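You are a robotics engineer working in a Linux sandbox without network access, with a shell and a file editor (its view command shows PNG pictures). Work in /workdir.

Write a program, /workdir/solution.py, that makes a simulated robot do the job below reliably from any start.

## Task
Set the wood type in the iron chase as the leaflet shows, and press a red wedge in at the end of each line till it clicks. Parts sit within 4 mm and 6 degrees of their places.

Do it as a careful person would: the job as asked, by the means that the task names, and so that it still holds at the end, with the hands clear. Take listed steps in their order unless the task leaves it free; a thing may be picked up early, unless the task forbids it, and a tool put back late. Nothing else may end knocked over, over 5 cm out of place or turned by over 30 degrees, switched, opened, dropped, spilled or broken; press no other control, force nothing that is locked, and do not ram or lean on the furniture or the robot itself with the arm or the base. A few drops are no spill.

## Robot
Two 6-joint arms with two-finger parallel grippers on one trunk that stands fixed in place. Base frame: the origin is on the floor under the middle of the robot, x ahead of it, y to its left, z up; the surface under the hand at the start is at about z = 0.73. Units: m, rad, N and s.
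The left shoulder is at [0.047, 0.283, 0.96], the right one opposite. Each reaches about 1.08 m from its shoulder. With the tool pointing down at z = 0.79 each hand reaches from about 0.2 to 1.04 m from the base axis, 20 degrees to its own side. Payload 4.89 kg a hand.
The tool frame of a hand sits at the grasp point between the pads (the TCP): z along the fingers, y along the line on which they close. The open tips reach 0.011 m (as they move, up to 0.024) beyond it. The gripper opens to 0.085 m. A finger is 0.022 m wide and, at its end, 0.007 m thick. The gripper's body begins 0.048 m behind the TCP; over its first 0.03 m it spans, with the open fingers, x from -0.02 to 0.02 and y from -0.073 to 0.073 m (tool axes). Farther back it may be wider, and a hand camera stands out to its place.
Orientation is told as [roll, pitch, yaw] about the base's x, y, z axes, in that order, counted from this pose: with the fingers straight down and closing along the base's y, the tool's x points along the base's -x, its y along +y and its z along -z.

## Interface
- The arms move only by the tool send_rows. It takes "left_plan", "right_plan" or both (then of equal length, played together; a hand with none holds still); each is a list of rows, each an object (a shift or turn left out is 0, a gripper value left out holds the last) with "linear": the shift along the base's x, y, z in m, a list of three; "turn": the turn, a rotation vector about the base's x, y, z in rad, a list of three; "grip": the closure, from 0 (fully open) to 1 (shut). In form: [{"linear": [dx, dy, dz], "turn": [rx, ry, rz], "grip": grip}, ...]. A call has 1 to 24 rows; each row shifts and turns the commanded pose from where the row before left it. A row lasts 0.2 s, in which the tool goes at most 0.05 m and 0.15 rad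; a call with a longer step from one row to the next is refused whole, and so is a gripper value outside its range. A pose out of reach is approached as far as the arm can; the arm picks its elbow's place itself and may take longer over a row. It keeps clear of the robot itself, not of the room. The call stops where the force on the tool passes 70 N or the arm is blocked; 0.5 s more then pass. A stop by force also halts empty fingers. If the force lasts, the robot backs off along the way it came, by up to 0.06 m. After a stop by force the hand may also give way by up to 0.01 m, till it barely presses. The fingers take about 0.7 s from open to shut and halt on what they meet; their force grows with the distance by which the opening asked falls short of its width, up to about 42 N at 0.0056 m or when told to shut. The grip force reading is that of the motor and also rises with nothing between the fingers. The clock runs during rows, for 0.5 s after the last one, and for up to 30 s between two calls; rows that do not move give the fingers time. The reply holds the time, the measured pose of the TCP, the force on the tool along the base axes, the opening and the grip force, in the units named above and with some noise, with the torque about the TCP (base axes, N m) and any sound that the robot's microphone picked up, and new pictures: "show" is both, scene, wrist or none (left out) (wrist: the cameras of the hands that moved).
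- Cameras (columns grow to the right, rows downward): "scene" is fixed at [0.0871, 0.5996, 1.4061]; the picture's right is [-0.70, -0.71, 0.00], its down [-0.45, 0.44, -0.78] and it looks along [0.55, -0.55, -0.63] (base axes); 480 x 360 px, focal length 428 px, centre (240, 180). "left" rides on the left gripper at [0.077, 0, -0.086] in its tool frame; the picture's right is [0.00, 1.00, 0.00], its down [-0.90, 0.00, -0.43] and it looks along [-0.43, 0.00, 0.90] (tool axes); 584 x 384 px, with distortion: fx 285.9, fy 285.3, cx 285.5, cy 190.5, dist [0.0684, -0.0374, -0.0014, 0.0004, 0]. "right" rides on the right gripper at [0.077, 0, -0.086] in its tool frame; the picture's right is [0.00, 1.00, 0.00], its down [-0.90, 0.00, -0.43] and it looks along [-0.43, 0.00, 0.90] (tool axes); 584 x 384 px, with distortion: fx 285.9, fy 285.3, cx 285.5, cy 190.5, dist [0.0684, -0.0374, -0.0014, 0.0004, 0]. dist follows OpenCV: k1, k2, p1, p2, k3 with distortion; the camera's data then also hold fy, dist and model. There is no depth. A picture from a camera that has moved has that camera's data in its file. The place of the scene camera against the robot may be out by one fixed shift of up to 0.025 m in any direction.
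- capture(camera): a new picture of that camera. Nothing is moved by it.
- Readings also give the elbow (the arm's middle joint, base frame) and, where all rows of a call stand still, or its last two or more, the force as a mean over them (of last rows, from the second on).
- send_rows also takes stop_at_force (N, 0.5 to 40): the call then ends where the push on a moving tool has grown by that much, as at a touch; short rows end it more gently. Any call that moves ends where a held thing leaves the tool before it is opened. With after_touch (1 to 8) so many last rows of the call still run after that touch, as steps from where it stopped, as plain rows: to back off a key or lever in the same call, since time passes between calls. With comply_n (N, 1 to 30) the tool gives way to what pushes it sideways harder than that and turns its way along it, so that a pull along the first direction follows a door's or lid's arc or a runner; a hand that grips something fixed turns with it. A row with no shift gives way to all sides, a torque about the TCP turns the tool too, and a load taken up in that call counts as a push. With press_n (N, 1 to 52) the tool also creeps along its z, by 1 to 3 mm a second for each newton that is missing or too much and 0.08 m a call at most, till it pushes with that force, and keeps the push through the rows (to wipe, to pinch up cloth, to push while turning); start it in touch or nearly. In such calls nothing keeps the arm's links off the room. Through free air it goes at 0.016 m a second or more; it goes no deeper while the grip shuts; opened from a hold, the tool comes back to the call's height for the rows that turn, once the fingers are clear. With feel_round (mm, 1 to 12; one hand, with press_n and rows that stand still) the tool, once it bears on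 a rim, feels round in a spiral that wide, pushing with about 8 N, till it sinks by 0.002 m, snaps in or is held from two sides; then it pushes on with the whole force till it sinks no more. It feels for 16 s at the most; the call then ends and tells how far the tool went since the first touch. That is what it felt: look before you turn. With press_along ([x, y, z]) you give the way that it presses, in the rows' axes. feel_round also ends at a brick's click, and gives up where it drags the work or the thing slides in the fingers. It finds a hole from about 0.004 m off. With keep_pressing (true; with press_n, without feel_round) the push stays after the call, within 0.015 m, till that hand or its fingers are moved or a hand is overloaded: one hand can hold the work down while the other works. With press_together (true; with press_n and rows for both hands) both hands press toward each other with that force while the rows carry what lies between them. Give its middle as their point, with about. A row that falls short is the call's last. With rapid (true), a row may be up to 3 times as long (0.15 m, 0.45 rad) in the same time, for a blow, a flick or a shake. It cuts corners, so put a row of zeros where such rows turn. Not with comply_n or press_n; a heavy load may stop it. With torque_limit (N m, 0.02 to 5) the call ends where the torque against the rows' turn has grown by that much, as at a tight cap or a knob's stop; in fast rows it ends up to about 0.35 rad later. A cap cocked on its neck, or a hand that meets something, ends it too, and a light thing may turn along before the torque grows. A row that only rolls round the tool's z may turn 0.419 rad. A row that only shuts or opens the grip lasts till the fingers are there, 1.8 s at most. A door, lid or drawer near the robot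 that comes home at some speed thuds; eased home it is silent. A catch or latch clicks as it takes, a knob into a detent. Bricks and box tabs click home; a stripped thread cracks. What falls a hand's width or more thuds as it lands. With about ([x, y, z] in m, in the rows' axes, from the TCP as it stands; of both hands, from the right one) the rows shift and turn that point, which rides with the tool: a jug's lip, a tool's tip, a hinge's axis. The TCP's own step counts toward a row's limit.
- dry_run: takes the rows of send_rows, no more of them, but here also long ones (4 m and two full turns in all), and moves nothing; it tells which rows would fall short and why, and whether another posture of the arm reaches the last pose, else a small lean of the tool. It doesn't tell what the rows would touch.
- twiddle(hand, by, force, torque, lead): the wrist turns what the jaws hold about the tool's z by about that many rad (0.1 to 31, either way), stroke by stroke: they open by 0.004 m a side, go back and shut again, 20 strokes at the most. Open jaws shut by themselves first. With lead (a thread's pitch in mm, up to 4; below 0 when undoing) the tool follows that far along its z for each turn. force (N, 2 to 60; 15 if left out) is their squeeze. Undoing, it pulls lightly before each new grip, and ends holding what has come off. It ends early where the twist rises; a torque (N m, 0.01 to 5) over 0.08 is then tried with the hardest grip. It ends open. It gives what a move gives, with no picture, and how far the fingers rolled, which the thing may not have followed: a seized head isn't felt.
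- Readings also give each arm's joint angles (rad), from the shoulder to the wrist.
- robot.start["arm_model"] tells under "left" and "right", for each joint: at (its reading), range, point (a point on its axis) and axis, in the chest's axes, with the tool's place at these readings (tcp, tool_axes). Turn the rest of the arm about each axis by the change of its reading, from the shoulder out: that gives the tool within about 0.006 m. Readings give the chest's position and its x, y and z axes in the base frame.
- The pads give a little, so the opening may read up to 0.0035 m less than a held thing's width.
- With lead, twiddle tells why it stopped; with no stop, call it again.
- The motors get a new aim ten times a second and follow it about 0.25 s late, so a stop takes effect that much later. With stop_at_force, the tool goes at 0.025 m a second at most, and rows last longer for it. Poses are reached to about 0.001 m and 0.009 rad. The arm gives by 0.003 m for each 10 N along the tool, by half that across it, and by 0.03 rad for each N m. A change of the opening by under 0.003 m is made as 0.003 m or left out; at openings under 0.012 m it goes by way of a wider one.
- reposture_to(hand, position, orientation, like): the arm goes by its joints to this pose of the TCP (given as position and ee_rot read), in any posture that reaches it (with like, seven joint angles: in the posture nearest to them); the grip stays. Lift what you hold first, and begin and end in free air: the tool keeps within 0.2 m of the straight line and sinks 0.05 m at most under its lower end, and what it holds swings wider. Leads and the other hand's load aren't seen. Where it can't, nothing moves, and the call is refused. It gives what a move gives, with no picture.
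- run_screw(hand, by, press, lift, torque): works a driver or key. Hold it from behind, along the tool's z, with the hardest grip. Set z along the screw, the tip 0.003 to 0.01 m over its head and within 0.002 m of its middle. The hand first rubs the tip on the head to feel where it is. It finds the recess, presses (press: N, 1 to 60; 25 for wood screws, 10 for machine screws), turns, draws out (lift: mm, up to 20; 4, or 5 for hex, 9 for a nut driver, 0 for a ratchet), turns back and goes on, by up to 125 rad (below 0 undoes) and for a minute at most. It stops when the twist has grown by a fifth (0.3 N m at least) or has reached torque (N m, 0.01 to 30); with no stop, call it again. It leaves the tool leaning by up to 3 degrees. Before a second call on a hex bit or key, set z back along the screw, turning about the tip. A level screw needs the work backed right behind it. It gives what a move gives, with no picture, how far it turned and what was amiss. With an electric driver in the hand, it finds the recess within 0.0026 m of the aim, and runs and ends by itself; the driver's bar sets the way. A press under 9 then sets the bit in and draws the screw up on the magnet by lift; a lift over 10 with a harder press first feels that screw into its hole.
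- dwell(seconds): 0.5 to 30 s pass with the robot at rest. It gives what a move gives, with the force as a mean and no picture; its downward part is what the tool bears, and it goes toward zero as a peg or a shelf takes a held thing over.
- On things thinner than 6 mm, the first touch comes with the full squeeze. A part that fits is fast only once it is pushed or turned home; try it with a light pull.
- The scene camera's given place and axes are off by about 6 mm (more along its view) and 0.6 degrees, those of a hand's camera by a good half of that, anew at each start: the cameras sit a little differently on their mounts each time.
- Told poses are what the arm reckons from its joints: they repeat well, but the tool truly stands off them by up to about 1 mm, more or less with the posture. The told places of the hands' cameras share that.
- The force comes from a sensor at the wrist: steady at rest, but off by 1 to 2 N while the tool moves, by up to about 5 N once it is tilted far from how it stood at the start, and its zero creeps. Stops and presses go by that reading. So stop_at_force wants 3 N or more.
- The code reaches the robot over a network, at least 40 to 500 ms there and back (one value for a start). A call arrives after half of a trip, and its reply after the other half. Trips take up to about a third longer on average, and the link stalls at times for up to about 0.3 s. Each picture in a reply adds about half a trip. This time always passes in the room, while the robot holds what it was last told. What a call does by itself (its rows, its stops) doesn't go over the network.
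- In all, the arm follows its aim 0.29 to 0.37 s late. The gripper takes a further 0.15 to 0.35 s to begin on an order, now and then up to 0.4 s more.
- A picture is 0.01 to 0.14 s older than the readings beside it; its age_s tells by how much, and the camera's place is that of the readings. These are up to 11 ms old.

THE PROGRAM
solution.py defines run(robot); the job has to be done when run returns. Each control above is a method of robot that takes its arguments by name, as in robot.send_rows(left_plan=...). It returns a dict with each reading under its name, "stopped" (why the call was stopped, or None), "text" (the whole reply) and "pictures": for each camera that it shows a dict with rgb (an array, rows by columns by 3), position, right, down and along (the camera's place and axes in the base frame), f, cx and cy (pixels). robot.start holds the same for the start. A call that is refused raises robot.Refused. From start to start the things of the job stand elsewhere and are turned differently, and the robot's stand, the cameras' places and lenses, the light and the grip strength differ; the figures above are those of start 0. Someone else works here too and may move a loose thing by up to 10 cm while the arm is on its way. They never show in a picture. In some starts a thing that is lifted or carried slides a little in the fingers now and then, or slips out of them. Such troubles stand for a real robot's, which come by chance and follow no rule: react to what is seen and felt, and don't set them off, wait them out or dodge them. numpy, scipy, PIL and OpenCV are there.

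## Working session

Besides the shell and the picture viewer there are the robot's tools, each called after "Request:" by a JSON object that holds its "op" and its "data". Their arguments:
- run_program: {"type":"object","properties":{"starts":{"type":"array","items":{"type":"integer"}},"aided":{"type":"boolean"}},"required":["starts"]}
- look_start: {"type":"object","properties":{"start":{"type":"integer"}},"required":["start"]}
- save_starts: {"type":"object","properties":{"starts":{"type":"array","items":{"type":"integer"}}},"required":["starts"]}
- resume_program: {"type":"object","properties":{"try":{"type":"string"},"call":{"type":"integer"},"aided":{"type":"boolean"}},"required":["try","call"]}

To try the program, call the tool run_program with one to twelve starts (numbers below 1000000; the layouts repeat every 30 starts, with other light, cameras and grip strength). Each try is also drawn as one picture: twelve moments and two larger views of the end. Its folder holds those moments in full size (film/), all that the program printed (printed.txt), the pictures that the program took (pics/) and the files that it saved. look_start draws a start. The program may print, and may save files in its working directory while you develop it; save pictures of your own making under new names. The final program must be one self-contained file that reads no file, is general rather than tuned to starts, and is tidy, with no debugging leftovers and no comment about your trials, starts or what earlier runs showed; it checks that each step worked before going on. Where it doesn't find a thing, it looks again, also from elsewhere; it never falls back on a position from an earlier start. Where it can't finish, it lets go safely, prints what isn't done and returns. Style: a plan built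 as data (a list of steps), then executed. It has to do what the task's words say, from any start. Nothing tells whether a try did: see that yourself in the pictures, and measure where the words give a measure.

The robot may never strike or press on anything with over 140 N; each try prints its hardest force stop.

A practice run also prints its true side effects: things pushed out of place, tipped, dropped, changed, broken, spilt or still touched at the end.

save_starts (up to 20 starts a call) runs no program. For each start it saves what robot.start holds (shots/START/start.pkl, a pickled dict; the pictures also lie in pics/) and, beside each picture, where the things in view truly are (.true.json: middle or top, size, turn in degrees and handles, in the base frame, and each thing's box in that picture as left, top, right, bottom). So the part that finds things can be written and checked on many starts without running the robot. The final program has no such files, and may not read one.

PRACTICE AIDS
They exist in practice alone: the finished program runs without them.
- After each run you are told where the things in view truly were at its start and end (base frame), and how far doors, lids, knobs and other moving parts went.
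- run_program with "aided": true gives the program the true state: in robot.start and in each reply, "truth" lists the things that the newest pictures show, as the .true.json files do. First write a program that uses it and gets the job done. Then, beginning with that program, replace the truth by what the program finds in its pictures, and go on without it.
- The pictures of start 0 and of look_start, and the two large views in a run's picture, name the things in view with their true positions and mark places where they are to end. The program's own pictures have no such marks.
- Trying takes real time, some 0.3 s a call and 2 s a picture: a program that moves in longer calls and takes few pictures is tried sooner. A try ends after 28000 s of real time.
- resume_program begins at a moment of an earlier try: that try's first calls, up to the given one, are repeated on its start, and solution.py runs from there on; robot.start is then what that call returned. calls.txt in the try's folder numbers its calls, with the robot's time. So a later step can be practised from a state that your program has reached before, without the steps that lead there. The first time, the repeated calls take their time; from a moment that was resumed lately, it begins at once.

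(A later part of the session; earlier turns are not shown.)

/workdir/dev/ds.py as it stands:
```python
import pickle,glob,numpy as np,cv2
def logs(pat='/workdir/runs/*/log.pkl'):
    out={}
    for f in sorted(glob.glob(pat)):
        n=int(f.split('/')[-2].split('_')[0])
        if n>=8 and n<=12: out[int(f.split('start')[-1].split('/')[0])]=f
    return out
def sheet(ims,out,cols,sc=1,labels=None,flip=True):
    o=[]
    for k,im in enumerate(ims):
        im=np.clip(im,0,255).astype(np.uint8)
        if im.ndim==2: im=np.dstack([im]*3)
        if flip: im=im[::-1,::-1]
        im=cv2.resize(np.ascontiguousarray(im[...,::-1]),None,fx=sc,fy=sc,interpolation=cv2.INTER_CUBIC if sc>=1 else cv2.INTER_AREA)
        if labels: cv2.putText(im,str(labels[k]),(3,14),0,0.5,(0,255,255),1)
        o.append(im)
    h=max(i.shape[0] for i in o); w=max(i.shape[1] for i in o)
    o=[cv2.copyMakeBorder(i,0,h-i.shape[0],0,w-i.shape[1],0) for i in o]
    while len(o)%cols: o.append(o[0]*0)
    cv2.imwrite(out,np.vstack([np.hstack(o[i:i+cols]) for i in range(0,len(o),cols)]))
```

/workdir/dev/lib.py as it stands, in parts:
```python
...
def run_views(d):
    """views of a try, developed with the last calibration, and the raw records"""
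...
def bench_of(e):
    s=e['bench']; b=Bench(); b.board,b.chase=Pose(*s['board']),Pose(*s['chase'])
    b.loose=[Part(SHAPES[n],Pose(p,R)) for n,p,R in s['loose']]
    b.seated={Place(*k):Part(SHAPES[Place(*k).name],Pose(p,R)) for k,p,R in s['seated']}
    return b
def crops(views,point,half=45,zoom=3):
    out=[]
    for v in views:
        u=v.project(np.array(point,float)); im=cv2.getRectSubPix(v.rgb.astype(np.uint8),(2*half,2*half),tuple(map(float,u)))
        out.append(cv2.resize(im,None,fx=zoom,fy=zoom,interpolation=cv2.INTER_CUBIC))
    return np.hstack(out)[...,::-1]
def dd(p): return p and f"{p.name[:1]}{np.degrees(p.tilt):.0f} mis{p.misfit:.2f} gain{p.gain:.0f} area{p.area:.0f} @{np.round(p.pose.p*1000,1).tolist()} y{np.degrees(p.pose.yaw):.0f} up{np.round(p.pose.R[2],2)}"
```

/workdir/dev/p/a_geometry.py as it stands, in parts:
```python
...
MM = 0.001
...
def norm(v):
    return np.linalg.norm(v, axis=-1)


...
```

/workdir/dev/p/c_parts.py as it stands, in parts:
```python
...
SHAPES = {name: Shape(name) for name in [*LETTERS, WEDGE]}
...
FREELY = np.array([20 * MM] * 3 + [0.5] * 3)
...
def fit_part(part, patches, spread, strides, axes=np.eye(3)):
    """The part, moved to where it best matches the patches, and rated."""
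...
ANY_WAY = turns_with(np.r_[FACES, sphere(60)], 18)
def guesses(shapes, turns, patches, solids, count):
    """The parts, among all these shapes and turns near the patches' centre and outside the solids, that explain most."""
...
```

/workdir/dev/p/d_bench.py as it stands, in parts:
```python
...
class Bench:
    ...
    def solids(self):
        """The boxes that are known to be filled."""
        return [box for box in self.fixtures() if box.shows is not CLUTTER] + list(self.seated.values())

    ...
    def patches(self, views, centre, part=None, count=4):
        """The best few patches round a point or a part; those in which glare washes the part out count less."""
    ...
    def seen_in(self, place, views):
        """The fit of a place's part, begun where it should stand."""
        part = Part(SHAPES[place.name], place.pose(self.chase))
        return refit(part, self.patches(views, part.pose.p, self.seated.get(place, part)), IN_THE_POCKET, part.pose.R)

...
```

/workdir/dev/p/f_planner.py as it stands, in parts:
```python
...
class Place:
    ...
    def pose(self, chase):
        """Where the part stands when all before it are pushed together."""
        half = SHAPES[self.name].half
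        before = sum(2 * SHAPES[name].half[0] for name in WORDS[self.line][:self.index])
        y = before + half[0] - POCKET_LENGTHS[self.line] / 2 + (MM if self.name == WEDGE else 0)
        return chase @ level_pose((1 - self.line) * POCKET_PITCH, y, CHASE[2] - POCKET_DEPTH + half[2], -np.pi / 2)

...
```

```bash
cd /workdir; python3 dev/sum.py 017_start22 | head -70; python3 dev/sum.py 017_start23 | sed -n '/FORCED DROP the K/,$p' | head -90
```

```text
===== 017_start22
 62.5 #19 stock v17 19 - [] + [..'O1:0.06@[845, 350, 754]y31', ......'S0:0.20@[773, -106, 753]y25', .....'w180:0.01@[658, -220, 740]y77', ..'I0:0.31@[850, -93, 753]y180'] strays []
 180.8 #38  inspect v31 [ 658. -220. 740.] w w180:0.01@[657, -220, 740]y76
 237.7 #58   . l s5} want [ -0.2 -0. -11.6] miss [0.6 0.1 2. ] z786.1 F [ 0.7 -0.8 1.1] gap37.9 STOP
 256.0 #67   . l {} want [ -31.9 -293.9  3.1] miss [ 22. 204.6 -3.1] z810.5 F [ 0.4 -0.1 -0.1] gap5.5 STOP
 256.0 #67 TRAVEL left from [829. 466.3 810.5] 87.2041764189113 [-0. -0.1 0. ] to [797.1 172.4 813.6] 89.98529851152787 [0. 0. 0.] got [819.1 377. 810.5] 87.89172577306829 [ 0.4 -0.  0. ] q [ -6.7 46.9  0.  73.5 120.4 90.4 81.2] t
 256.0 #67 MISHAP the left arm was stopped on its way: STOP
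 277.7 #73 stock v41 19 - [] + [.] strays []
 377.5 #114  edges share 0.53 moved [-0.6 0.3 -0.9]
 386.9 #119 PLAN the O of COINS left O1:0.06@[845, 350, 754]y31 w38/48 yaw31 lean1 clear6.4 0.1s
 403.3 #125   . l {} want [ 0. 0. 35.] miss [-0.1 0.4 0.5] z811.5 F [-0.2 -0.3 -0.2] gap26.9 STOP
 403.3 #125 MISHAP the O is not between the fingers as it should be
 423.4 #131 stock v57 19 - [] + ['O1:0.08@[846, 350, 754]y-150'] strays [array([798., 196., 782.])]
 476.0 #151 FORCED DROP the I of COINS [ -2.2 -17.3 51.7]
 480.3 #154 MISHAP forced drop
 501.7 #160 stock v64 19 - [] + ['I90:0.24@[746, 182, 755]y16'] strays [array([798., 196., 782.])]
 501.7 #160  inspect v64 [746. 182. 755.] I I90:0.11@[743, 183, 755]y-44
 501.7 #160 PLAN the I of COINS None 0.9s
 573.1 #179 stock v80 19 - [] + [] strays [array([798., 111., 782.])]
 648.7 #194  inspect v92 [ 657. -220. 740.] w w180:0.01@[657, -220, 740]y76
 648.7 #194  inspect v92 [743. 183. 755.] I I90:0.13@[742, 183, 755]y-23
 648.7 #194 MISHAP there is no I that a hand can take
 648.7 #194 PLAN the I of COINS None 0.9s
 707.7 #209 stock v106 19 - [] + [] strays [array([798., 111., 782.]), array([798., 140., 782.])]
 782.0 #224  inspect v117 [ 657. -220. 740.] w w180:0.01@[657, -220, 740]y-104
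 782.0 #224  inspect v117 [742. 183. 755.] I I90:0.15@[742, 183, 755]y125
 782.0 #224 MISHAP there is no I that a hand can take
 782.0 #224 PLAN the I of COINS None 0.9s
 854.0 #243 stock v133 19 - [] + [] strays [array([798., 111., 782.])]
 923.6 #257  inspect v144 [ 657. -220. 740.] w w180:0.02@[657, -219, 740]y76
 923.6 #257  inspect v144 [742. 183. 755.] I I90:0.13@[743, 183, 755]y30
 923.6 #257 MISHAP there is no I that a hand can take
 923.6 #257 PLAN the I of COINS None 0.9s
 983.9 #272 stock v158 19 - [] + [] strays [array([798., 111., 783.]), array([799., 140., 783.])]
1062.2 #288  inspect v170 [626. -85. 752.] w w1:0.02@[626, -85, 752]y46
1062.2 #288  inspect v170 [ 657. -219. 740.] w w180:0.01@[657, -220, 740]y76
1062.2 #288  inspect v170 [743. 183. 755.] I I90:0.15@[746, 182, 755]y-52
1062.2 #288 MISHAP there is no I that a hand can take
1062.2 #288 PLAN the I of COINS None 0.9s
1134.3 #307 stock v186 19 - [] + [] strays [array([798., 111., 782.])]
1206.4 #321  inspect v197 [ 657. -220. 740.] w w180:0.01@[657, -220, 740]y76
1206.4 #321  inspect v197 [746. 182. 755.] I I90:0.14@[746, 182, 755]y130
1206.4 #321 MISHAP there is no I that a hand can take
1206.4 #321 PLAN the I of COINS None 1.1s
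1267.1 #336 stock v211 19 - [] + [] strays [array([798., 111., 782.]), array([798., 140., 782.])]
1340.7 #351  inspect v222 [ 657. -220. 740.] w w180:0.02@[657, -220, 740]y76
1340.7 #351  inspect v222 [746. 182. 755.] I I90:0.13@[743, 183, 755]y-81
1340.7 #351 MISHAP there is no I that a hand can take
1340.7 #351 PLAN the I of COINS None 1.1s
1414.2 #370 stock v238 19 - [] + [] strays [array([798., 111., 782.])]
1490.5 #385  inspect v250 [ 657. -220. 740.] w w180:0.01@[658, -220, 740]y76
1490.5 #385  inspect v250 [743. 183. 755.] I I90:0.14@[746, 183, 755]y178
1490.5 #385 MISHAP there is no I that a hand can take
1490.5 #385 PLAN the I of COINS None 1.1s
1551.1 #400 stock v264 19 - [] + [] strays [array([798., 111., 782.]), array([799., 140., 782.])]
1626.3 #415  inspect v275 [ 658. -220. 740.] w w180:0.01@[657, -220, 740]y76
1626.3 #415  inspect v275 [746. 183. 755.] I I90:0.16@[743, 183, 755]y104
1626.3 #415 MISHAP there is no I that a hand can take
1626.3 #415 PLAN the I of COINS None 1.1s
1699.3 #434 stock v291 19 - [] + [] strays [array([798., 111., 782.])]
1769.9 #448  inspect v302 [ 657. -220. 740.] w w180:0.02@[657, -220, 740]y76
1769.9 #448  inspect v302 [743. 183. 755.] I I90:0.12@[743, 183, 755]y-143
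1769.9 #448 MISHAP there is no I that a hand can take
1783.2 #450 cpu 162 views 303
 983.3 #328 FORCED DROP the K of BOOKS [ 40.6 -68.3 51.7]
 987.5 #331 MISHAP forced drop
1008.9 #337  seen_in v117 C misfit 0.74 crisp 0.00 area 1891 shift [1. 1. 0.] turn [0. 0. 1.4]
1008.9 #337  seen_in v117 A misfit 0.33 crisp 0.00 area 2405 shift [-0.4 1.6 0. ] turn [ 0.  0. -0.3]
1008.9 #337 stock v117 18 - [] + [] strays [array([699., 17., 783.]), array([590., -93., 765.]), array([599., -81., 753.]), array([ 566., -111., 777.]), array([623., -60., 741.]), array([699., 18., 783.]), array([699., 45., 783.])
1029.0 #341  inspect v120 [699. -38. 783.] K None
1029.0 #341  inspect v120 [645. -33. 783.] K None
1105.4 #361  seen_in v136 C misfit 0.40 crisp 0.00 area 2317 shift [0.1 0.2 0. ] turn [0. 0. 1.3]
1105.4 #361 stock v136 18 - ['w64:0.03@[597, 207, 765]y2'] + [.] strays [array([699., -39., 783.]), array([645., -34., 783.])]
1164.8 #372  inspect v145 [699. -39. 783.] K None
1164.8 #372  inspect v145 [645. -34. 783.] K None
1164.8 #372 PLAN the K of BOOKS None 0.1s
1225.5 #387  seen_in v159 C misfit 0.54 crisp 0.00 area 1908 shift [-0.5 0.  0. ] turn [0. 0. 0.2]
1225.5 #387  seen_in v159 A misfit 0.32 crisp 0.00 area 2591 shift [-0.4 1.2 0. ] turn [ 0.  0. -0.5]
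1225.5 #387 stock v159 18 - [] + [] strays [array([699., -39., 783.]), array([699., -12., 783.]), array([645., -34., 783.])]
1343.3 #411  inspect v177 [450. -19. 742.] S S180:0.08@[450, -19, 742]y60
1343.3 #411  inspect v177 [450. -19. 742.] K K180:0.20@[452, -17, 742]y61
1343.3 #411  inspect v177 [699. -39. 783.] S None
1343.3 #411  inspect v177 [699. -39. 783.] K None
1343.3 #411  inspect v177 [645. -34. 783.] S None
1343.3 #411  inspect v177 [645. -34. 783.] K None
1343.3 #411 MISHAP there is no K that a hand can take
1343.3 #411 PLAN the K of BOOKS None 0.1s
1432.0 #430  seen_in v193 C misfit 0.38 crisp 0.50 area 2256 shift [-1.2 0.  0. ] turn [0. 0. 0.]
1432.0 #430 stock v193 18 - [] + [] strays [array([699., -39., 783.]), array([645., -34., 783.])]
1547.0 #453  inspect v211 [450. -19. 742.] S S180:0.08@[450, -19, 742]y60
1547.0 #453  inspect v211 [450. -19. 742.] K K180:0.21@[451, -16, 742]y61
1547.0 #453  inspect v211 [699. -39. 783.] S None
1547.0 #453  inspect v211 [699. -39. 783.] K None
1547.0 #453  inspect v211 [645. -34. 783.] S None
1547.0 #453  inspect v211 [645. -34. 783.] K None
1547.0 #453 MISHAP there is no K that a hand can take
1547.0 #453 PLAN the K of BOOKS None 0.1s
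1621.6 #468  seen_in v225 C misfit 0.53 crisp 0.00 area 1805 shift [-0.5 0.  0. ] turn [0. 0. 0.2]
1621.6 #468  seen_in v225 A misfit 0.31 crisp 0.00 area 2510 shift [-0.6 1.1 0. ] turn [ 0.  0. -0.5]
1621.6 #468 stock v225 18 - [] + [] strays [array([699., -39., 783.]), array([699., -12., 783.]), array([645., -34., 783.])]
1739.6 #492  inspect v243 [450. -19. 742.] S S180:0.08@[450, -19, 742]y60
1739.6 #492  inspect v243 [450. -19. 742.] K K180:0.20@[451, -16, 742]y60
1739.6 #492  inspect v243 [699. -39. 783.] S None
1739.6 #492  inspect v243 [699. -39. 783.] K None
1739.6 #492  inspect v243 [645. -34. 783.] S None
1739.6 #492  inspect v243 [645. -34. 783.] K None
1739.6 #492 MISHAP there is no K that a hand can take
1739.6 #492 PLAN the K of BOOKS None 0.1s
1827.0 #511  seen_in v259 C misfit 0.41 crisp 0.00 area 2318 shift [0.2 0.2 0. ] turn [0. 0. 1.2]
1827.0 #511 stock v259 18 - [] + [] strays [array([699., -38., 783.]), array([645., -33., 783.])]
1942.0 #534  inspect v277 [450. -19. 742.] S S180:0.08@[450, -19, 742]y60
1942.0 #534  inspect v277 [450. -19. 742.] K K180:0.21@[451, -16, 742]y61
1942.0 #534  inspect v277 [699. -38. 783.] S None
1942.0 #534  inspect v277 [699. -38. 783.] K None
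1942.0 #534  inspect v277 [645. -33. 783.] S None
1942.0 #534  inspect v277 [645. -33. 783.] K None
1942.0 #534 MISHAP there is no K that a hand can take
1942.0 #534 PLAN the K of BOOKS None 0.1s
2012.3 #549  seen_in v291 C misfit 0.53 crisp 0.00 area 1947 shift [-0.2 0.1 0. ] turn [0. 0. 0.3]
2012.3 #549  seen_in v291 A misfit 0.32 crisp 0.00 area 2587 shift [-0.5 1.1 0. ] turn [ 0.  0. -0.6]
2012.3 #549 stock v291 18 - [] + [] strays [array([699., -39., 783.]), array([699., -12., 783.]), array([645., -34., 783.])]
2129.7 #573  inspect v309 [450. -19. 742.] S S180:0.08@[450, -19, 742]y60
2129.7 #573  inspect v309 [450. -19. 742.] K K180:0.20@[451, -17, 742]y61
2129.7 #573  inspect v309 [699. -39. 783.] S None
2129.7 #573  inspect v309 [699. -39. 783.] K None
2129.7 #573  inspect v309 [645. -34. 783.] S None
2129.7 #573  inspect v309 [645. -34. 783.] K None
2129.7 #573 MISHAP there is no K that a hand can take
2129.7 #573 PLAN the K of BOOKS None 0.1s
2215.5 #592  seen_in v325 C misfit 0.37 crisp 0.46 area 2254 shift [-1.2 0.  0. ] turn [0. 0. 0.]
2215.5 #592 stock v325 18 - [] + [] strays [array([699., -39., 783.]), array([645., -34., 783.])]
2329.9 #615  inspect v343 [450. -19. 742.] S S180:0.08@[450, -19, 742]y60
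2329.9 #615  inspect v343 [450. -19. 742.] K K180:0.20@[451, -17, 742]y60
2329.9 #615  inspect v343 [699. -39. 783.] S None
2329.9 #615  inspect v343 [699. -39. 783.] K None
2329.9 #615  inspect v343 [645. -34. 783.] S None
2329.9 #615  inspect v343 [645. -34. 783.] K None
2329.9 #615 MISHAP there is no K that a hand can take
2329.9 #615 PLAN the K of BOOKS None 0.1s
2402.2 #630  seen_in v357 C misfit 0.52 crisp 0.00 area 1940 shift [-0.5 -0.  0. ] turn [0. 0. 0.3]
2402.2 #630  seen_in v357 A misfit 0.32 crisp 0.00 area 2585 shift [-0.6 1.1 0. ] turn [ 0.  0. -0.5]
2402.2 #630 stock v357 18 - [] + [] strays [array([699., -39., 784.]), array([699., -12., 784.]), array([645., -34., 784.])]
2519.4 #654  inspect v375 [450. -19. 742.] S S180:0.08@[450, -19, 742]y-120
2519.4 #654  inspect v375 [450. -19. 742.] K K180:0.20@[451, -16, 742]y61
2519.4 #654  inspect v375 [699. -39. 784.] S None
2519.4 #654  inspect v375 [699. -39. 784.] K None
2519.4 #654  inspect v375 [645. -34. 784.] S None
2519.4 #654  inspect v375 [645. -34. 784.] K None
2519.4 #654 MISHAP there is no K that a hand can take
2519.4 #654 PLAN the K of BOOKS None 0.1s
2605.0 #673  seen_in v391 C misfit 0.41 crisp 0.00 area 2300 shift [ 0.1 -0.  0. ] turn [0. 0. 1.3]
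2605.0 #673 stock v391 18 - [] + [] strays [array([699., -39., 784.]), array([645., -34., 784.])]
2719.3 #696  inspect v409 [450. -19. 742.] S S180:0.08@[450, -19, 742]y60
2719.3 #696  inspect v409 [450. -19. 742.] K K180:0.21@[451, -16, 742]y61
```

View /workdir/runs/017_start22/film.png

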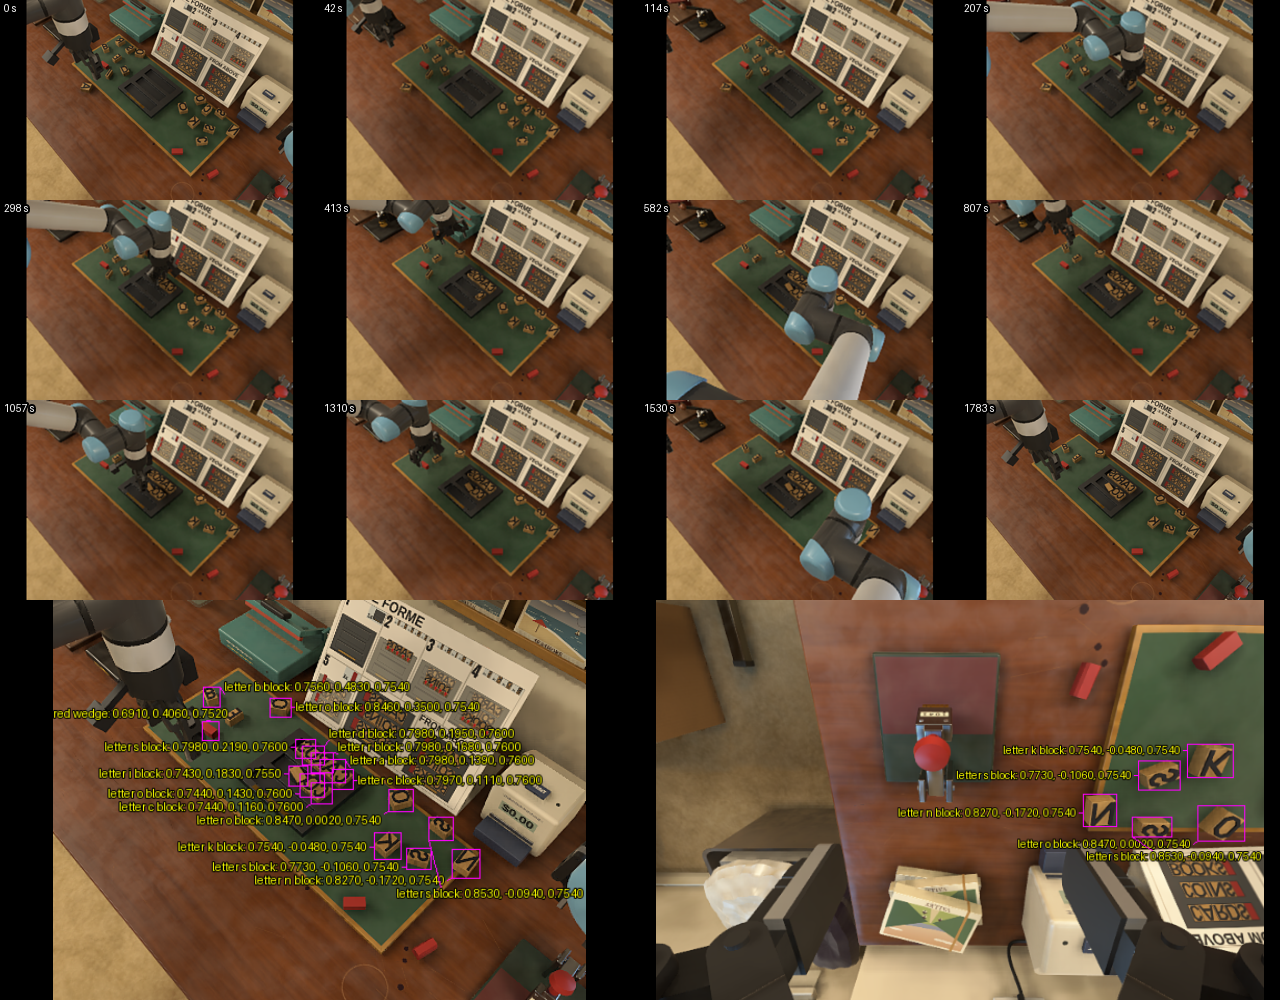

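```bash
cd /workdir; python3 dev/sum.py 017_start23 | sed -n '/2719.3/,$p' | head -40; cd dev; cat > t_m.py <<'E'
from lib import *
V,E=run_views('017_start23')
p=[0.68,-0.035,0.775]
cv2.imwrite('/tmp/a.png',np.vstack([crops(V[115:118],p,70,3),crops(V[118:121],p,70,3)]))
for i in (115,116,117,118,119,120):
    print(i,E[i]['tag'],[ (t['name'],np.round(t.get('middle',t.get('top')),4),t.get('turn')) for t in (E[i]['truth'] or []) if ' k ' in t['name']])
E
python3 t_m.py
```

```text
2719.3 #696  inspect v409 [450. -19. 742.] S S180:0.08@[450, -19, 742]y60
2719.3 #696  inspect v409 [450. -19. 742.] K K180:0.21@[451, -16, 742]y61
2719.3 #696  inspect v409 [699. -39. 784.] S None
2719.3 #696  inspect v409 [699. -39. 784.] K K35:0.09@[676, -37, 784]y-89
2719.3 #696  inspect v409 [645. -34. 784.] S None
2719.3 #696  inspect v409 [645. -34. 784.] K None
2719.3 #696 MISHAP there is no K that a hand can take
2719.3 #696 PLAN the K of BOOKS right K35:0.09@[676, -37, 784]y-89 w28/38 yaw1 lean23 clear5.8 -> [ 679. -133. 754.] yaw90 lean12 up[0. 0. 1.] 0.4s
2764.4 #705   . r s4} want [ 0.4  0.1 -20.2] miss [ 0.3 -0. 13.4] z776.5 F [ 0.6 -0.1 1.2] gap28.5 STOP
2786.7 #711 stock v414 19 - [] + [.] strays [array([699., -39., 784.]), array([645., -34., 784.]), array([699., -12., 784.]), array([699., 18., 784.]), array([699., -39., 784.])]
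2816.6 #722 PLAN the S of BOOKS right S180:0.08@[450, -19, 742]y60 w21/31 yaw-30 lean45 clear6.6 -> [449. -21. 750.] yaw-90 lean45 up[-0. -1. -0.] 0.5s
2822.3 #723 MISHAP something new lies near the S
2840.2 #727 stock v421 19 - [] + [] strays [array([699., -39., 784.]), array([645., -34., 784.]), array([699., -12., 784.]), array([699., 18., 784.]), array([699., -39., 784.])]
2840.2 #727  inspect v421 [449. -18. 742.] S S180:0.10@[450, -19, 742]y-119
2840.2 #727 PLAN the S of BOOKS right S180:0.10@[450, -19, 742]y-119 w21/31 yaw-29 lean45 clear6.6 -> [449. -21. 750.] yaw90 lean45 up[-0. -1. -0.] 0.4s
2866.8 #735  carry v423 S misfit 0.50 crisp 0.64 area 877 shift [-0. -0. 0.] turn [ 0. -0. 0.]
2871.3 #737   . r s4} want [ 0.1  0.9 -19.9] miss [-0.3 0.4 11.6] z769.1 F [ 0.9 -0.1 -1.4] gap20.8 STOP
2893.4 #743 stock v426 19 - [] + ['I34:0.42@[444, -23, 765]y101'] strays [array([699., -39., 784.]), array([645., -34., 784.]), array([699., -12., 784.]), array([699., 18., 784.]), array([699., -39., 784.])]
2893.4 #743  inspect v426 [444. -23. 765.] S S90:0.12@[449, -20, 750]y-0
2893.4 #743 PLAN the S of BOOKS right S90:0.12@[449, -20, 750]y-0 w21/31 yaw-90 lean45 clear10.0 -> [449. -21. 742.] yaw-90 lean45 up[0. 0. 1.] 0.2s
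2939.8 #757 stock v431 19 - [] + [.] strays [array([699., -39., 784.]), array([645., -34., 784.]), array([699., -12., 784.]), array([699., 18., 784.]), array([699., -39., 784.])]
3033.9 #795   . r {'press_n': 20} want [0 0 0] miss [ 0.6 0.2 -0.6] z793.1 F [-2.2 -2. 18.9] gap0.0 
3056.0 #804 FORCED DROP the wedge of BOOKS [-65.8  9.2 50.2]
3060.3 #807 MISHAP forced drop
3082.8 #813 stock v444 19 - [] + [.] strays [array([699., -39., 784.]), array([645., -34., 784.]), array([699., -12., 784.]), array([699., 18., 784.]), array([699., -39., 784.]), array([590., 17., 784.]), array([644., 84., 781.]),
3138.7 #832 cpu 333 views 450
115 look/look_round/search/recover/attempt/attempt []
116 look/look_round/search/recover/attempt/attempt []
117 look/look_round/search/recover/attempt/attempt []
118 look/look_round/close_views/review/search/recover []
119 look/look_round/close_views/review/search/recover []
120 look/look_round/close_views/review/search/recover []
```

View /tmp/a.png

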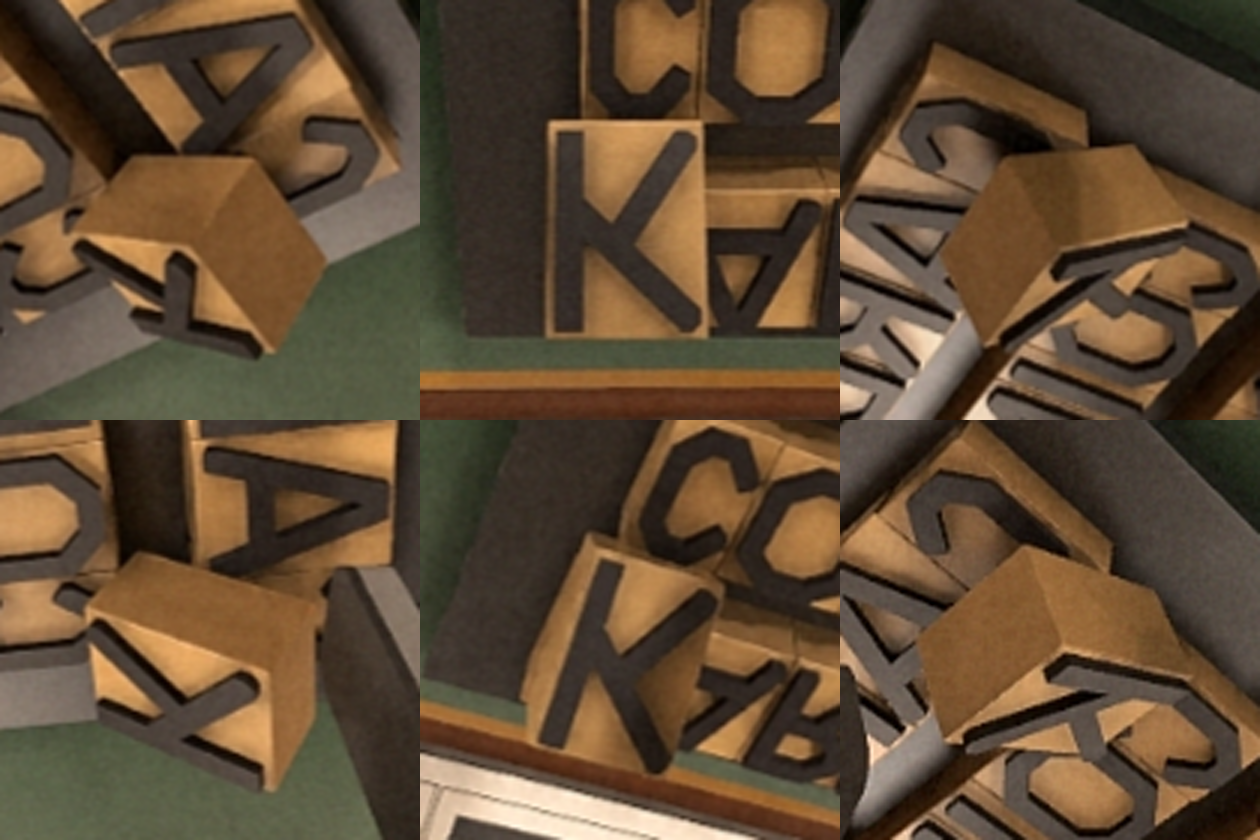

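```bash
cd /workdir/dev; cat t_j.py; cat ed.py
```

```text
from lib import *
def draw(v,p,c,half=60,zoom=3,col=(0,255,0)):
    u=v.project(np.array(c,float)); im=cv2.getRectSubPix(v.rgb.astype(np.uint8),(2*half,2*half),tuple(map(float,u))); im=np.ascontiguousarray(cv2.resize(im,None,fx=zoom,fy=zoom,interpolation=cv2.INTER_CUBIC)[...,::-1])
    if p:
        V=p.shape.vertices[:8] if p.name!=WEDGE else corners(-p.half,p.half)
        f=lambda x:tuple(int(k) for k in ((v.project(p.pose(x))-u+half)*zoom*16-8))
        for a,b in itertools.combinations(V,2):
            if np.sum(a!=b)==1: cv2.line(im,f(a),f(b),(255,0,255) if a[2]>0 and b[2]>0 else col,1,cv2.LINE_AA,4)
    return im
def drops(run):
    V,E=run_views(run); L=open(glob.glob(f'/workdir/runs/{run}*')[0]+'/dev.txt').read().split('\n')
    for l in L:
        if 'FORCED' in l or 'MISHAP' in l and ('way: stopped' in l or 'not between' in l):
            t=float(l.split()[0]); idx=[i for i,e in enumerate(E) if e['t']>t]; n=0
            while n<len(idx) and E[idx[n]]['tag'].startswith('look/look_round/search'): n+=1
            if n: yield l,V,E,idx[:n]
if __name__=='__main__':
    rows=[]
    for run in sys.argv[1:]:
        for l,V,E,idx in drops(run):
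            b=bench_of(E[idx[0]]); vs=[V[i] for i in idx]
            for p in b.loose: p.inspected=True; p.misfit=0.1
            k=list(b.loose); miss=dict(b.missing()); t0=time.time(); b.take_stock(vs); first=[dd(p) for p in b.loose if p not in k]
            cases=[(p,p.pose.p) for p in b.doubtful()]
            for q in b.strays if b.missing() else ():
                if all(p.distance(q)>8*MM for p in b.parts) and all(norm(q-o)>28*MM for _,o in cases): cases.append((None,q))
            b.inspect([(p,q,vs) for p,q in cases]); new=[p for p in b.loose if p not in k]
            print(run,l[:60],miss,'%.0fs'%(time.time()-t0),'\n    first',first,len(b.strays),'\n    ->',[dd(p)+' c%.2f'%p.crisp for p in new],flush=True)
            c=new[0].pose.p if new else E[idx[1]]['p']*(1,1,0)+(0,0,0.76)
            rows.append(np.hstack([draw(v,new and new[0],c,50,2) for v in vs[:3]]))
    rows+=[0*rows[0]]*(len(rows)%2); cv2.imwrite('/tmp/a.png',np.vstack([np.hstack(rows[i:i+2]) for i in range(0,len(rows),2)]))
def sub(p,*pairs):
    p='/workdir/dev/p/'+p; s=open(p).read()
    for a,b in pairs:
        assert a in s,(p,a); s=s.replace(a,b)
    open(p,'w').write(s)
def between(p,a,b,new):
    p='/workdir/dev/p/'+p; s=open(p).read(); i=s.index(a); j=s.index(b,i); open(p,'w').write(s[:i]+new+s[j:])
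```

```bash
cd /workdir/dev; rm -rf old/p_ctx5; cp -r p old/p_ctx5; (time python3 t_j.py 017_start19 017_start22 017_start23 017_start25) > /tmp/j0.txt 2>&1; cat /tmp/j0.txt
```

```text
017_start19  314.9 #92 FORCED DROP the S of CARDS [ 67.1 -69.4  51.7] {'S': 1} 2s 
    first ['E0 mis0.23 gain1411 area3213 @[762.9, 65.7, 783.0] y-101 up[ 0. -0.  1.]'] 0 
    -> ['S0 mis0.10 gain2094 area3385 @[763.0, 65.7, 783.0] y-100 up[0. 0. 1.] c0.00']
017_start19  382.4 #118 FORCED DROP the C of COINS [ 20.1 -57.6  51.7] {'C': 1} 4s 
    first ['I11 mis0.52 gain1129 area2424 @[683.7, 79.6, 775.2] y-79 up[-0.18  0.03  0.98]'] 0 
    -> ['C153 mis0.06 gain3112 area3320 @[683.4, 77.3, 766.9] y96 up[ 0.05 -0.46 -0.89] c0.78']
017_start19  656.0 #199 FORCED DROP the I of COINS [ 20.3 -30.2  51.7] {'I': 1} 2s 
    first [] 3 
    -> ['I1 mis0.11 gain2067 area2608 @[718.6, 93.6, 783.4] y-67 up[0.01 0.01 1.  ] c0.00']
017_start19  753.3 #231 FORCED DROP the N of COINS [ 32.8 -27.2  51.7] {'N': 1} 9s 
    first [] 3 
    -> ['N1 mis0.11 gain2237 area4028 @[726.5, 97.9, 783.3] y-90 up[-0.01  0.    1.  ] c0.00']
017_start19  995.0 #294 FORCED DROP the S of COINS [18.8 55.5 51.7] {'S': 1} 7s 
    first ['I17 mis0.36 gain708 area1953 @[700.1, 183.7, 781.9] y146 up[ 0.1  -0.28  0.95]'] 1 
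    -> ['S69 mis0.15 gain2050 area3167 @[697.6, 189.0, 767.7] y96 up[-0.87 -0.35  0.35] c0.59']
017_start19 1202.1 #363 FORCED DROP the O of BOOKS [-10.1  -9.   51.7] {'O': 1} 2s 
    first [] 3 
    -> ['O1 mis0.11 gain2312 area3672 @[682.6, 115.1, 783.3] y90 up[-0.01  0.01  1.  ] c0.00']
017_start19 1392.6 #434 FORCED DROP the wedge of COINS [21.4 51.2 50.2] {'wedge': 1} 4s 
    first ['w86 mis0.02 gain2254 area2942 @[712.4, 197.9, 772.7] y20 up[-0.95 -0.31  0.07]'] 3 
    -> ['w86 mis0.02 gain2252 area2939 @[712.4, 197.9, 772.7] y20 up[-0.95 -0.31  0.07] c0.00']
017_start22  256.0 #67 MISHAP the left arm was stopped on its way: stopp {'R': 1} 1s 
    first ['R0 mis0.13 gain2279 area2995 @[827.5, 441.9, 753.1] y-92 up[-0. -0.  1.]'] 0 
    -> ['R0 mis0.13 gain2279 area2995 @[827.5, 441.9, 753.1] y-92 up[-0. -0.  1.] c0.00']
017_start22  403.3 #125 MISHAP the O is not between the fingers as it sh {'O': 1} 1s 
    first ['O1 mis0.08 gain3252 area4369 @[845.9, 350.3, 753.4] y-150 up[ 0.01 -0.    1.  ]'] 0 
    -> ['O1 mis0.08 gain3252 area4369 @[845.9, 350.3, 753.4] y-150 up[ 0.01 -0.    1.  ] c0.00']
017_start22  476.0 #151 FORCED DROP the I of COINS [ -2.2 -17.3  51.7] {'I': 1} 3s 
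    first ['I30 mis0.25 gain644 area1442 @[746.5, 180.7, 763.6] y11 up[-0.11  0.49  0.86]'] 0 
    -> ['I90 mis0.09 gain1485 area1793 @[743.0, 183.2, 754.8] y140 up[-1. -0.  0.] c0.65']
017_start23  295.4 #80 FORCED DROP the D of CARDS [32.6 28.  51.7] {'D': 1} 1s 
    first ['D0 mis0.12 gain945 area2789 @[676.7, 52.5, 769.5] y-64 up[-0. -0.  1.]'] 1 
    -> ['D0 mis0.12 gain945 area2789 @[676.7, 52.5, 769.5] y-64 up[-0. -0.  1.] c0.00']
017_start23  435.9 #132 FORCED DROP the C of COINS [-15.3 -71.6  51.7] {'C': 1} 2s 
    first ['C0 mis0.10 gain1669 area3104 @[630.4, -46.3, 770.3] y-127 up[-0. -0.  1.]'] 0 
    -> ['C0 mis0.10 gain1669 area3104 @[630.4, -46.3, 770.3] y-127 up[-0. -0.  1.] c0.00']
017_start23  500.9 #157 FORCED DROP the O of COINS [48.1  6.4 51.7] {'O': 1} 2s 
    first [] 3 
    -> ['O1 mis0.13 gain1933 area3268 @[692.8, 24.4, 783.8] y92 up[-0.01  0.    1.  ] c0.00']
017_start23  660.4 #216 FORCED DROP the S of COINS [-17.  -37.9  51.7] {'S': 1} 4s 
    first ['E47 mis0.20 gain595 area1690 @[585.6, -20.1, 765.6] y7 up[-0.72  0.07  0.69]'] 0 
    -> ['S180 mis0.21 gain937 area1542 @[581.5, -21.5, 760.0] y179 up[-0.  0. -1.] c0.85']
017_start23  833.9 #274 FORCED DROP the B of BOOKS [ 20.1 -24.4  51.7] {'B': 1} 6s 
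    first [] 3 
    -> ['B0 mis0.10 gain426 area2905 @[664.0, 0.9, 783.0] y-91 up[ 0. -0.  1.] c0.00']
017_start23  983.3 #328 FORCED DROP the K of BOOKS [ 40.6 -68.3  51.7] {'K': 1} 7s 
    first [] 3 
    -> []
017_start23 3056.0 #804 FORCED DROP the wedge of BOOKS [-65.8   9.2  50. {'wedge': 1} 4s 
    first ['w0 mis0.12 gain3465 area2561 @[578.6, 34.6, 782.0] y-53 up[0. 0. 1.]'] 3 
    -> ['w0 mis0.12 gain3512 area2607 @[578.6, 34.6, 782.0] y127 up[-0. -0.  1.] c0.00']
017_start25  327.2 #106 FORCED DROP the C of COINS [ 24.6 -74.1  51.7] {'C': 1} 7s 
    first ['E25 mis0.24 gain384 area2696 @[815.7, 1.6, 777.5] y-47 up[0.23 0.35 0.91]'] 2 
    -> ['C26 mis0.13 gain1020 area2915 @[814.8, 1.6, 776.5] y-51 up[0.29 0.33 0.9 ] c0.58']
017_start25  450.0 #149 FORCED DROP the I of COINS [-10.4 -29.9  51.7] {'I': 1} 2s 
    first [] 1 
    -> ['I0 mis0.16 gain1580 area2496 @[789.1, 47.2, 782.2] y-105 up[ 0. -0.  1.] c0.00']
017_start25  595.9 #210 FORCED DROP the O of BOOKS [ 7.2 17.7 51.7] {'O': 1} 3s 
    first [] 3 
    -> ['O0 mis0.16 gain1434 area2307 @[801.5, 84.5, 782.2] y90 up[0. 0. 1.] c0.00']
017_start25  765.2 #275 FORCED DROP the wedge of CARDS [19.1 60.  50.2] {'wedge': 1} 4s 
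    first ['w90 mis0.02 gain2583 area2885 @[812.4, 150.1, 766.2] y-2 up[-1. -0. -0.]'] 3 
    -> ['w90 mis0.02 gain2562 area2864 @[812.4, 150.1, 766.2] y-180 up[ 1. -0.  0.] c0.00']
017_start25  974.8 #350 FORCED DROP the wedge of BOOKS [41.3 18.3 50.2] {'wedge': 1} 5s 
    first ['w0 mis0.11 gain4257 area2835 @[835.2, 91.7, 780.7] y89 up[-0. -0.  1.]'] 3 
    -> ['w0 mis0.11 gain4166 area2763 @[835.2, 91.7, 780.7] y89 up[-0.  0.  1.] c0.00']

real	1m23.461s
user	1m23.053s
sys	0m0.364s
```

View /tmp/a.png

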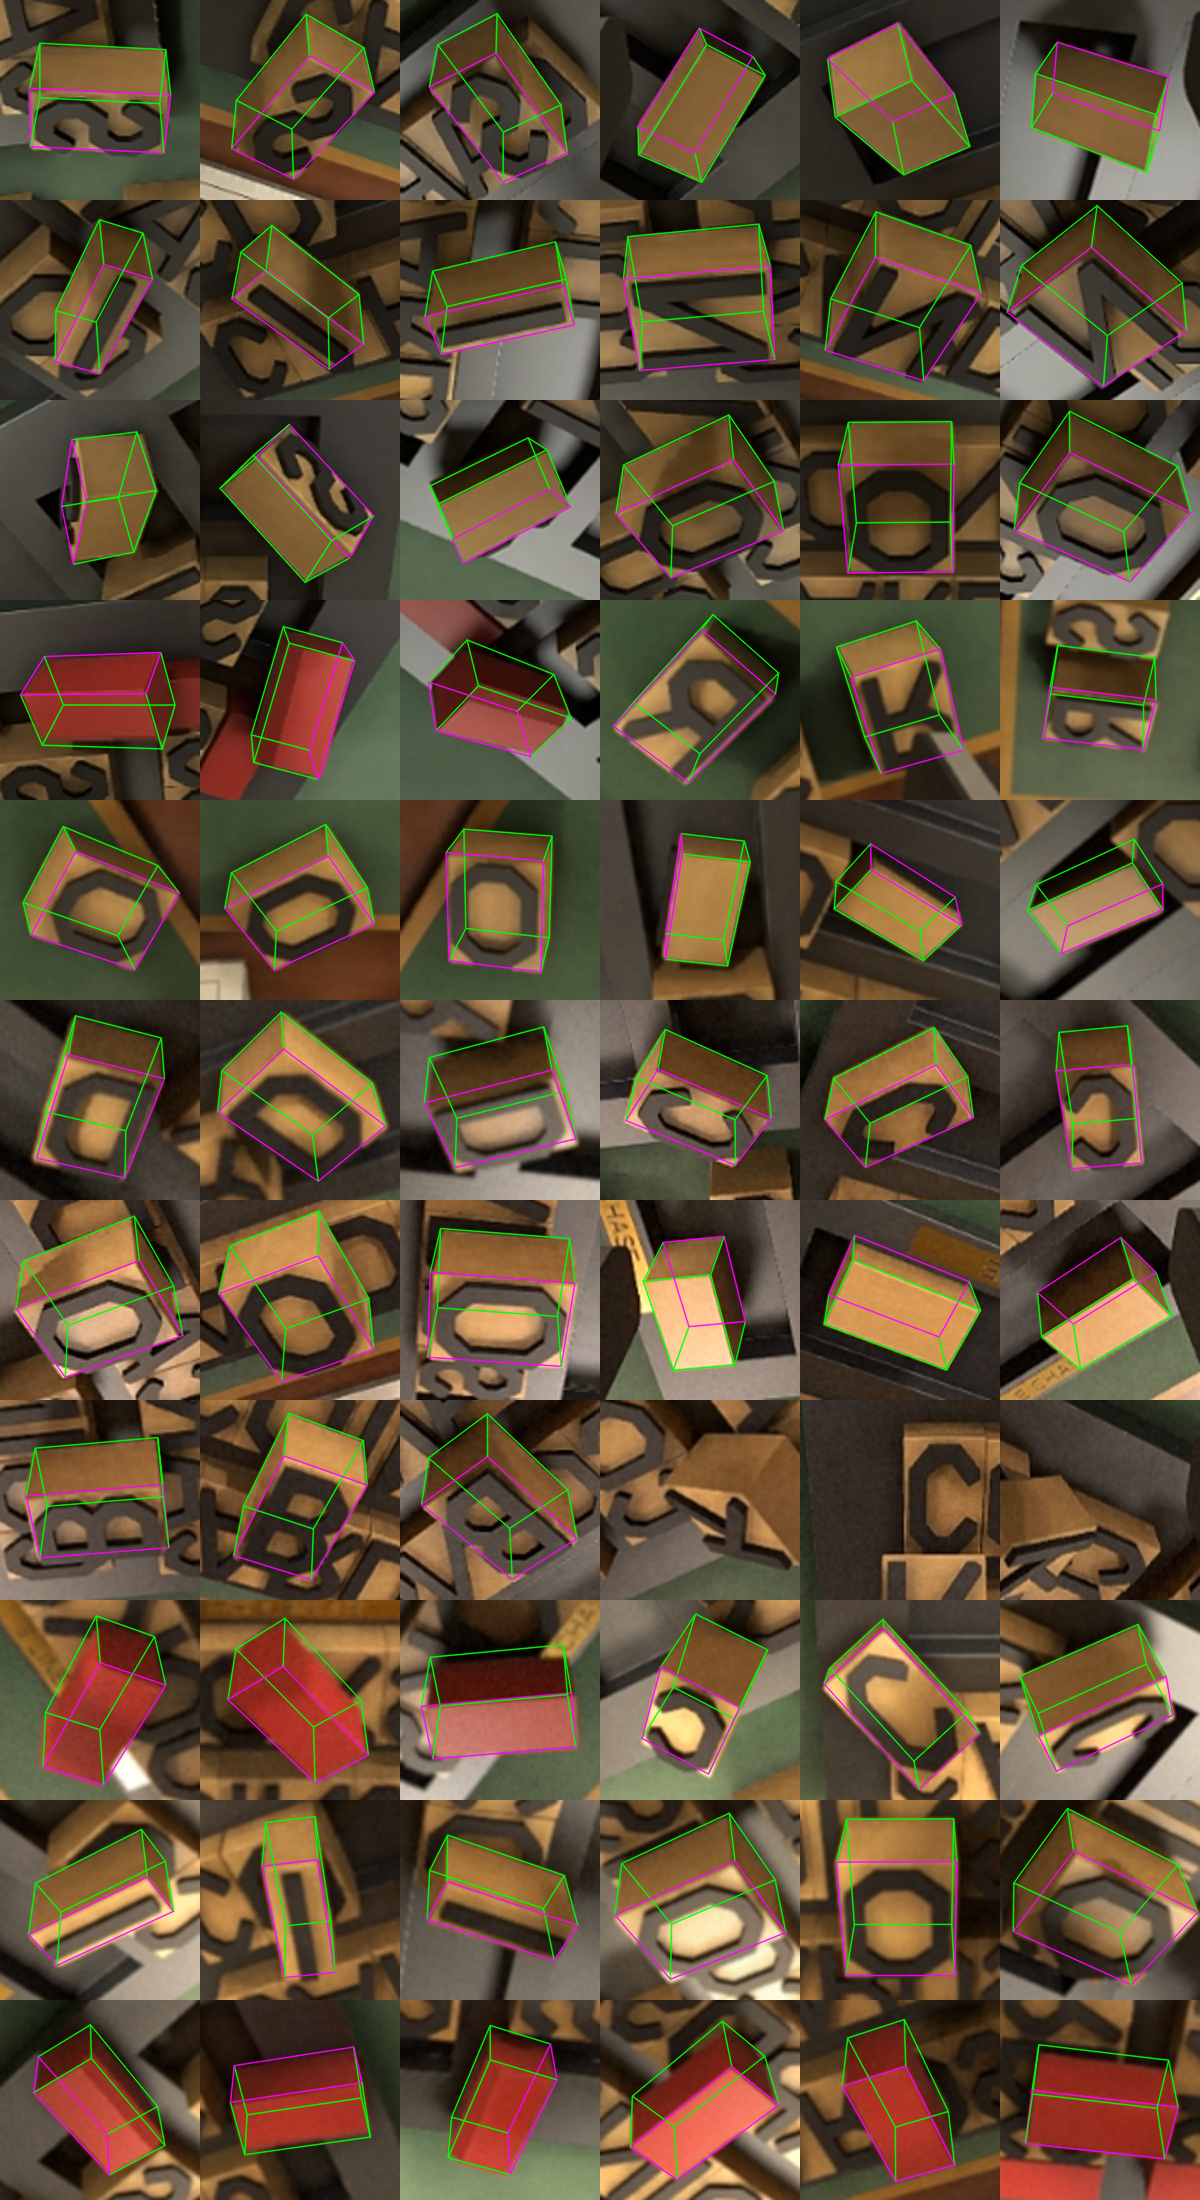

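```bash
cd /workdir/dev; cat > t_m.py <<'E'
from lib import *
V,E=run_views('017_start23')
for idx in ([115,116,117],[118,119,120],[143,144,145]):
  b=bench_of(E[idx[0]]); vs=[V[i] for i in idx]
  for place,part in b.seated.items():
    s=b.seen_in(place,vs)
    if not s.plain and s.area>300: print(place,dd(s))
  for pt in ([699,-39,783],[645,-34,783],[699,-12,783],[680,-30,783]):
    pt=np.array(pt)*MM
    for k in range(3):
        P=b.patches(vs,pt); f=guesses([SHAPES['K']],ANY_WAY,P[:3],b.solids(),16)
        first=max((fit_part(p,P,FREELY,(3,)) for p in f[:2]),key=lambda p:p.gain)
        print('  ',k,np.round(pt*1000),dd(first)); 
        if norm(first.pose.p-pt)<0.012: break
        pt=first.pose.p
E
python3 t_m.py
```

```text
the C of CARDS C0 mis0.75 gain-730 area1896 @[698.6, -39.5, 760.0] y-89 up[0. 0. 1.]
the A of CARDS A0 mis0.34 gain-101 area2395 @[699.4, -10.8, 760.0] y-90 up[0. 0. 1.]
the R of CARDS R0 mis0.22 gain-47 area1331 @[698.7, 18.5, 760.0] y-90 up[0. 0. 1.]
the D of CARDS D0 mis0.21 gain24 area1377 @[698.9, 44.6, 760.0] y-90 up[0. 0. 1.]
the S of CARDS S0 mis0.26 gain-55 area1323 @[698.6, 68.6, 760.0] y-90 up[0. 0. 1.]
the C of COINS C0 mis0.28 gain192 area2405 @[643.8, -33.2, 760.0] y-90 up[0. 0. 1.]
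the O of COINS O0 mis0.20 gain86 area2536 @[644.8, -7.2, 760.0] y-90 up[0. 0. 1.]
the S of COINS S0 mis0.21 gain-34 area1514 @[644.1, 64.1, 760.0] y-90 up[0. 0. 1.]
   0 [699. -39. 783.] K48 mis0.19 gain1067 area3686 @[680.4, -36.1, 785.5] y-86 up[0.13 0.74 0.66]
   1 [680. -36. 786.] K37 mis0.11 gain1368 area3715 @[675.4, -36.1, 783.3] y-92 up[-0.05  0.6   0.8 ]
   0 [645. -34. 783.] K22 mis0.37 gain35 area3844 @[665.7, -34.4, 777.7] y-116 up[-0.28  0.25  0.93]
   1 [666. -34. 778.] K38 mis0.13 gain1435 area4040 @[677.4, -35.6, 783.9] y-91 up[-0.03  0.62  0.79]
   2 [677. -36. 784.] K37 mis0.10 gain1368 area3799 @[675.5, -36.0, 784.1] y-90 up[-0.04  0.6   0.8 ]
   0 [699. -12. 783.] K114 mis0.52 gain-64 area3574 @[689.2, -28.1, 785.6] y96 up[-0.07  0.91 -0.4 ]
   1 [689. -28. 786.] K36 mis0.14 gain1199 area3875 @[675.1, -34.9, 785.6] y-82 up[-0.12  0.58  0.81]
   2 [675. -35. 786.] K37 mis0.10 gain1384 area3724 @[675.9, -35.9, 783.4] y-91 up[-0.04  0.6   0.8 ]
   0 [680. -30. 783.] K37 mis0.10 gain1425 area3825 @[675.3, -36.0, 783.6] y-91 up[-0.05  0.6   0.8 ]
the C of CARDS C0 mis0.68 gain-410 area1936 @[697.8, -38.7, 760.0] y-89 up[0. 0. 1.]
the A of CARDS A0 mis0.38 gain-286 area2149 @[699.5, -11.1, 760.0] y-90 up[0. 0. 1.]
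the C of COINS C0 mis0.29 gain-52 area2292 @[644.3, -33.1, 760.0] y-90 up[0. 0. 1.]
the O of COINS O0 mis0.24 gain-209 area2835 @[645.1, -7.3, 760.0] y-90 up[0. 0. 1.]
   0 [699. -39. 783.] K62 mis0.24 gain1005 area3670 @[681.3, -36.3, 783.0] y-97 up[-0.09  0.88  0.46]
   1 [681. -36. 783.] K38 mis0.10 gain1554 area4049 @[676.1, -36.0, 783.8] y-91 up[-0.06  0.61  0.79]
   0 [645. -34. 783.] K25 mis0.40 gain66 area3893 @[666.4, -33.9, 781.0] y-94 up[-0.3   0.31  0.91]
   1 [666. -34. 781.] K38 mis0.10 gain1569 area4092 @[676.0, -36.2, 783.9] y-92 up[-0.05  0.61  0.79]
   0 [699. -12. 783.] K119 mis0.49 gain10 area3290 @[689.1, -27.6, 776.6] y168 up[ 0.41  0.77 -0.49]
   1 [689. -28. 777.] K36 mis0.07 gain393 area4096 @[675.4, -36.2, 783.4] y-91 up[-0.05  0.59  0.8 ]
   2 [675. -36. 783.] K37 mis0.10 gain1556 area4031 @[676.1, -36.0, 783.8] y-91 up[-0.05  0.6   0.8 ]
   0 [680. -30. 783.] K38 mis0.11 gain1508 area4027 @[675.6, -35.9, 783.6] y-92 up[-0.07  0.61  0.79]
the C of CARDS C0 mis0.66 gain-359 area2184 @[698.0, -39.5, 760.4] y-89 up[0. 0. 1.]
the A of CARDS A0 mis0.43 gain-408 area2384 @[699.3, -11.7, 760.4] y-90 up[0. 0. 1.]
the C of COINS C0 mis0.33 gain-39 area1990 @[644.0, -34.5, 760.4] y-89 up[0. 0. 1.]
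   0 [699. -39. 783.] K48 mis0.22 gain1271 area4315 @[680.2, -37.8, 783.2] y-100 up[0.11 0.74 0.67]
   1 [680. -38. 783.] K38 mis0.10 gain1817 area4191 @[675.3, -36.6, 783.6] y-92 up[-0.06  0.61  0.79]
   0 [645. -34. 783.] K20 mis0.46 gain77 area4040 @[665.5, -36.8, 783.2] y-94 up[-0.24  0.25  0.94]
   1 [666. -37. 783.] K37 mis0.09 gain1762 area4099 @[675.4, -36.6, 783.7] y-91 up[-0.05  0.61  0.79]
   0 [699. -12. 783.] K122 mis0.48 gain138 area3349 @[689.6, -27.8, 776.2] y166 up[ 0.36  0.77 -0.53]
   1 [690. -28. 776.] K36 mis0.07 gain509 area4440 @[675.6, -35.7, 784.3] y-85 up[-0.07  0.58  0.81]
   2 [676. -36. 784.] K38 mis0.09 gain1793 area4129 @[675.7, -36.5, 784.0] y-91 up[-0.04  0.61  0.79]
   0 [680. -30. 783.] K38 mis0.10 gain1819 area4233 @[675.4, -36.5, 783.6] y-92 up[-0.05  0.61  0.79]
```

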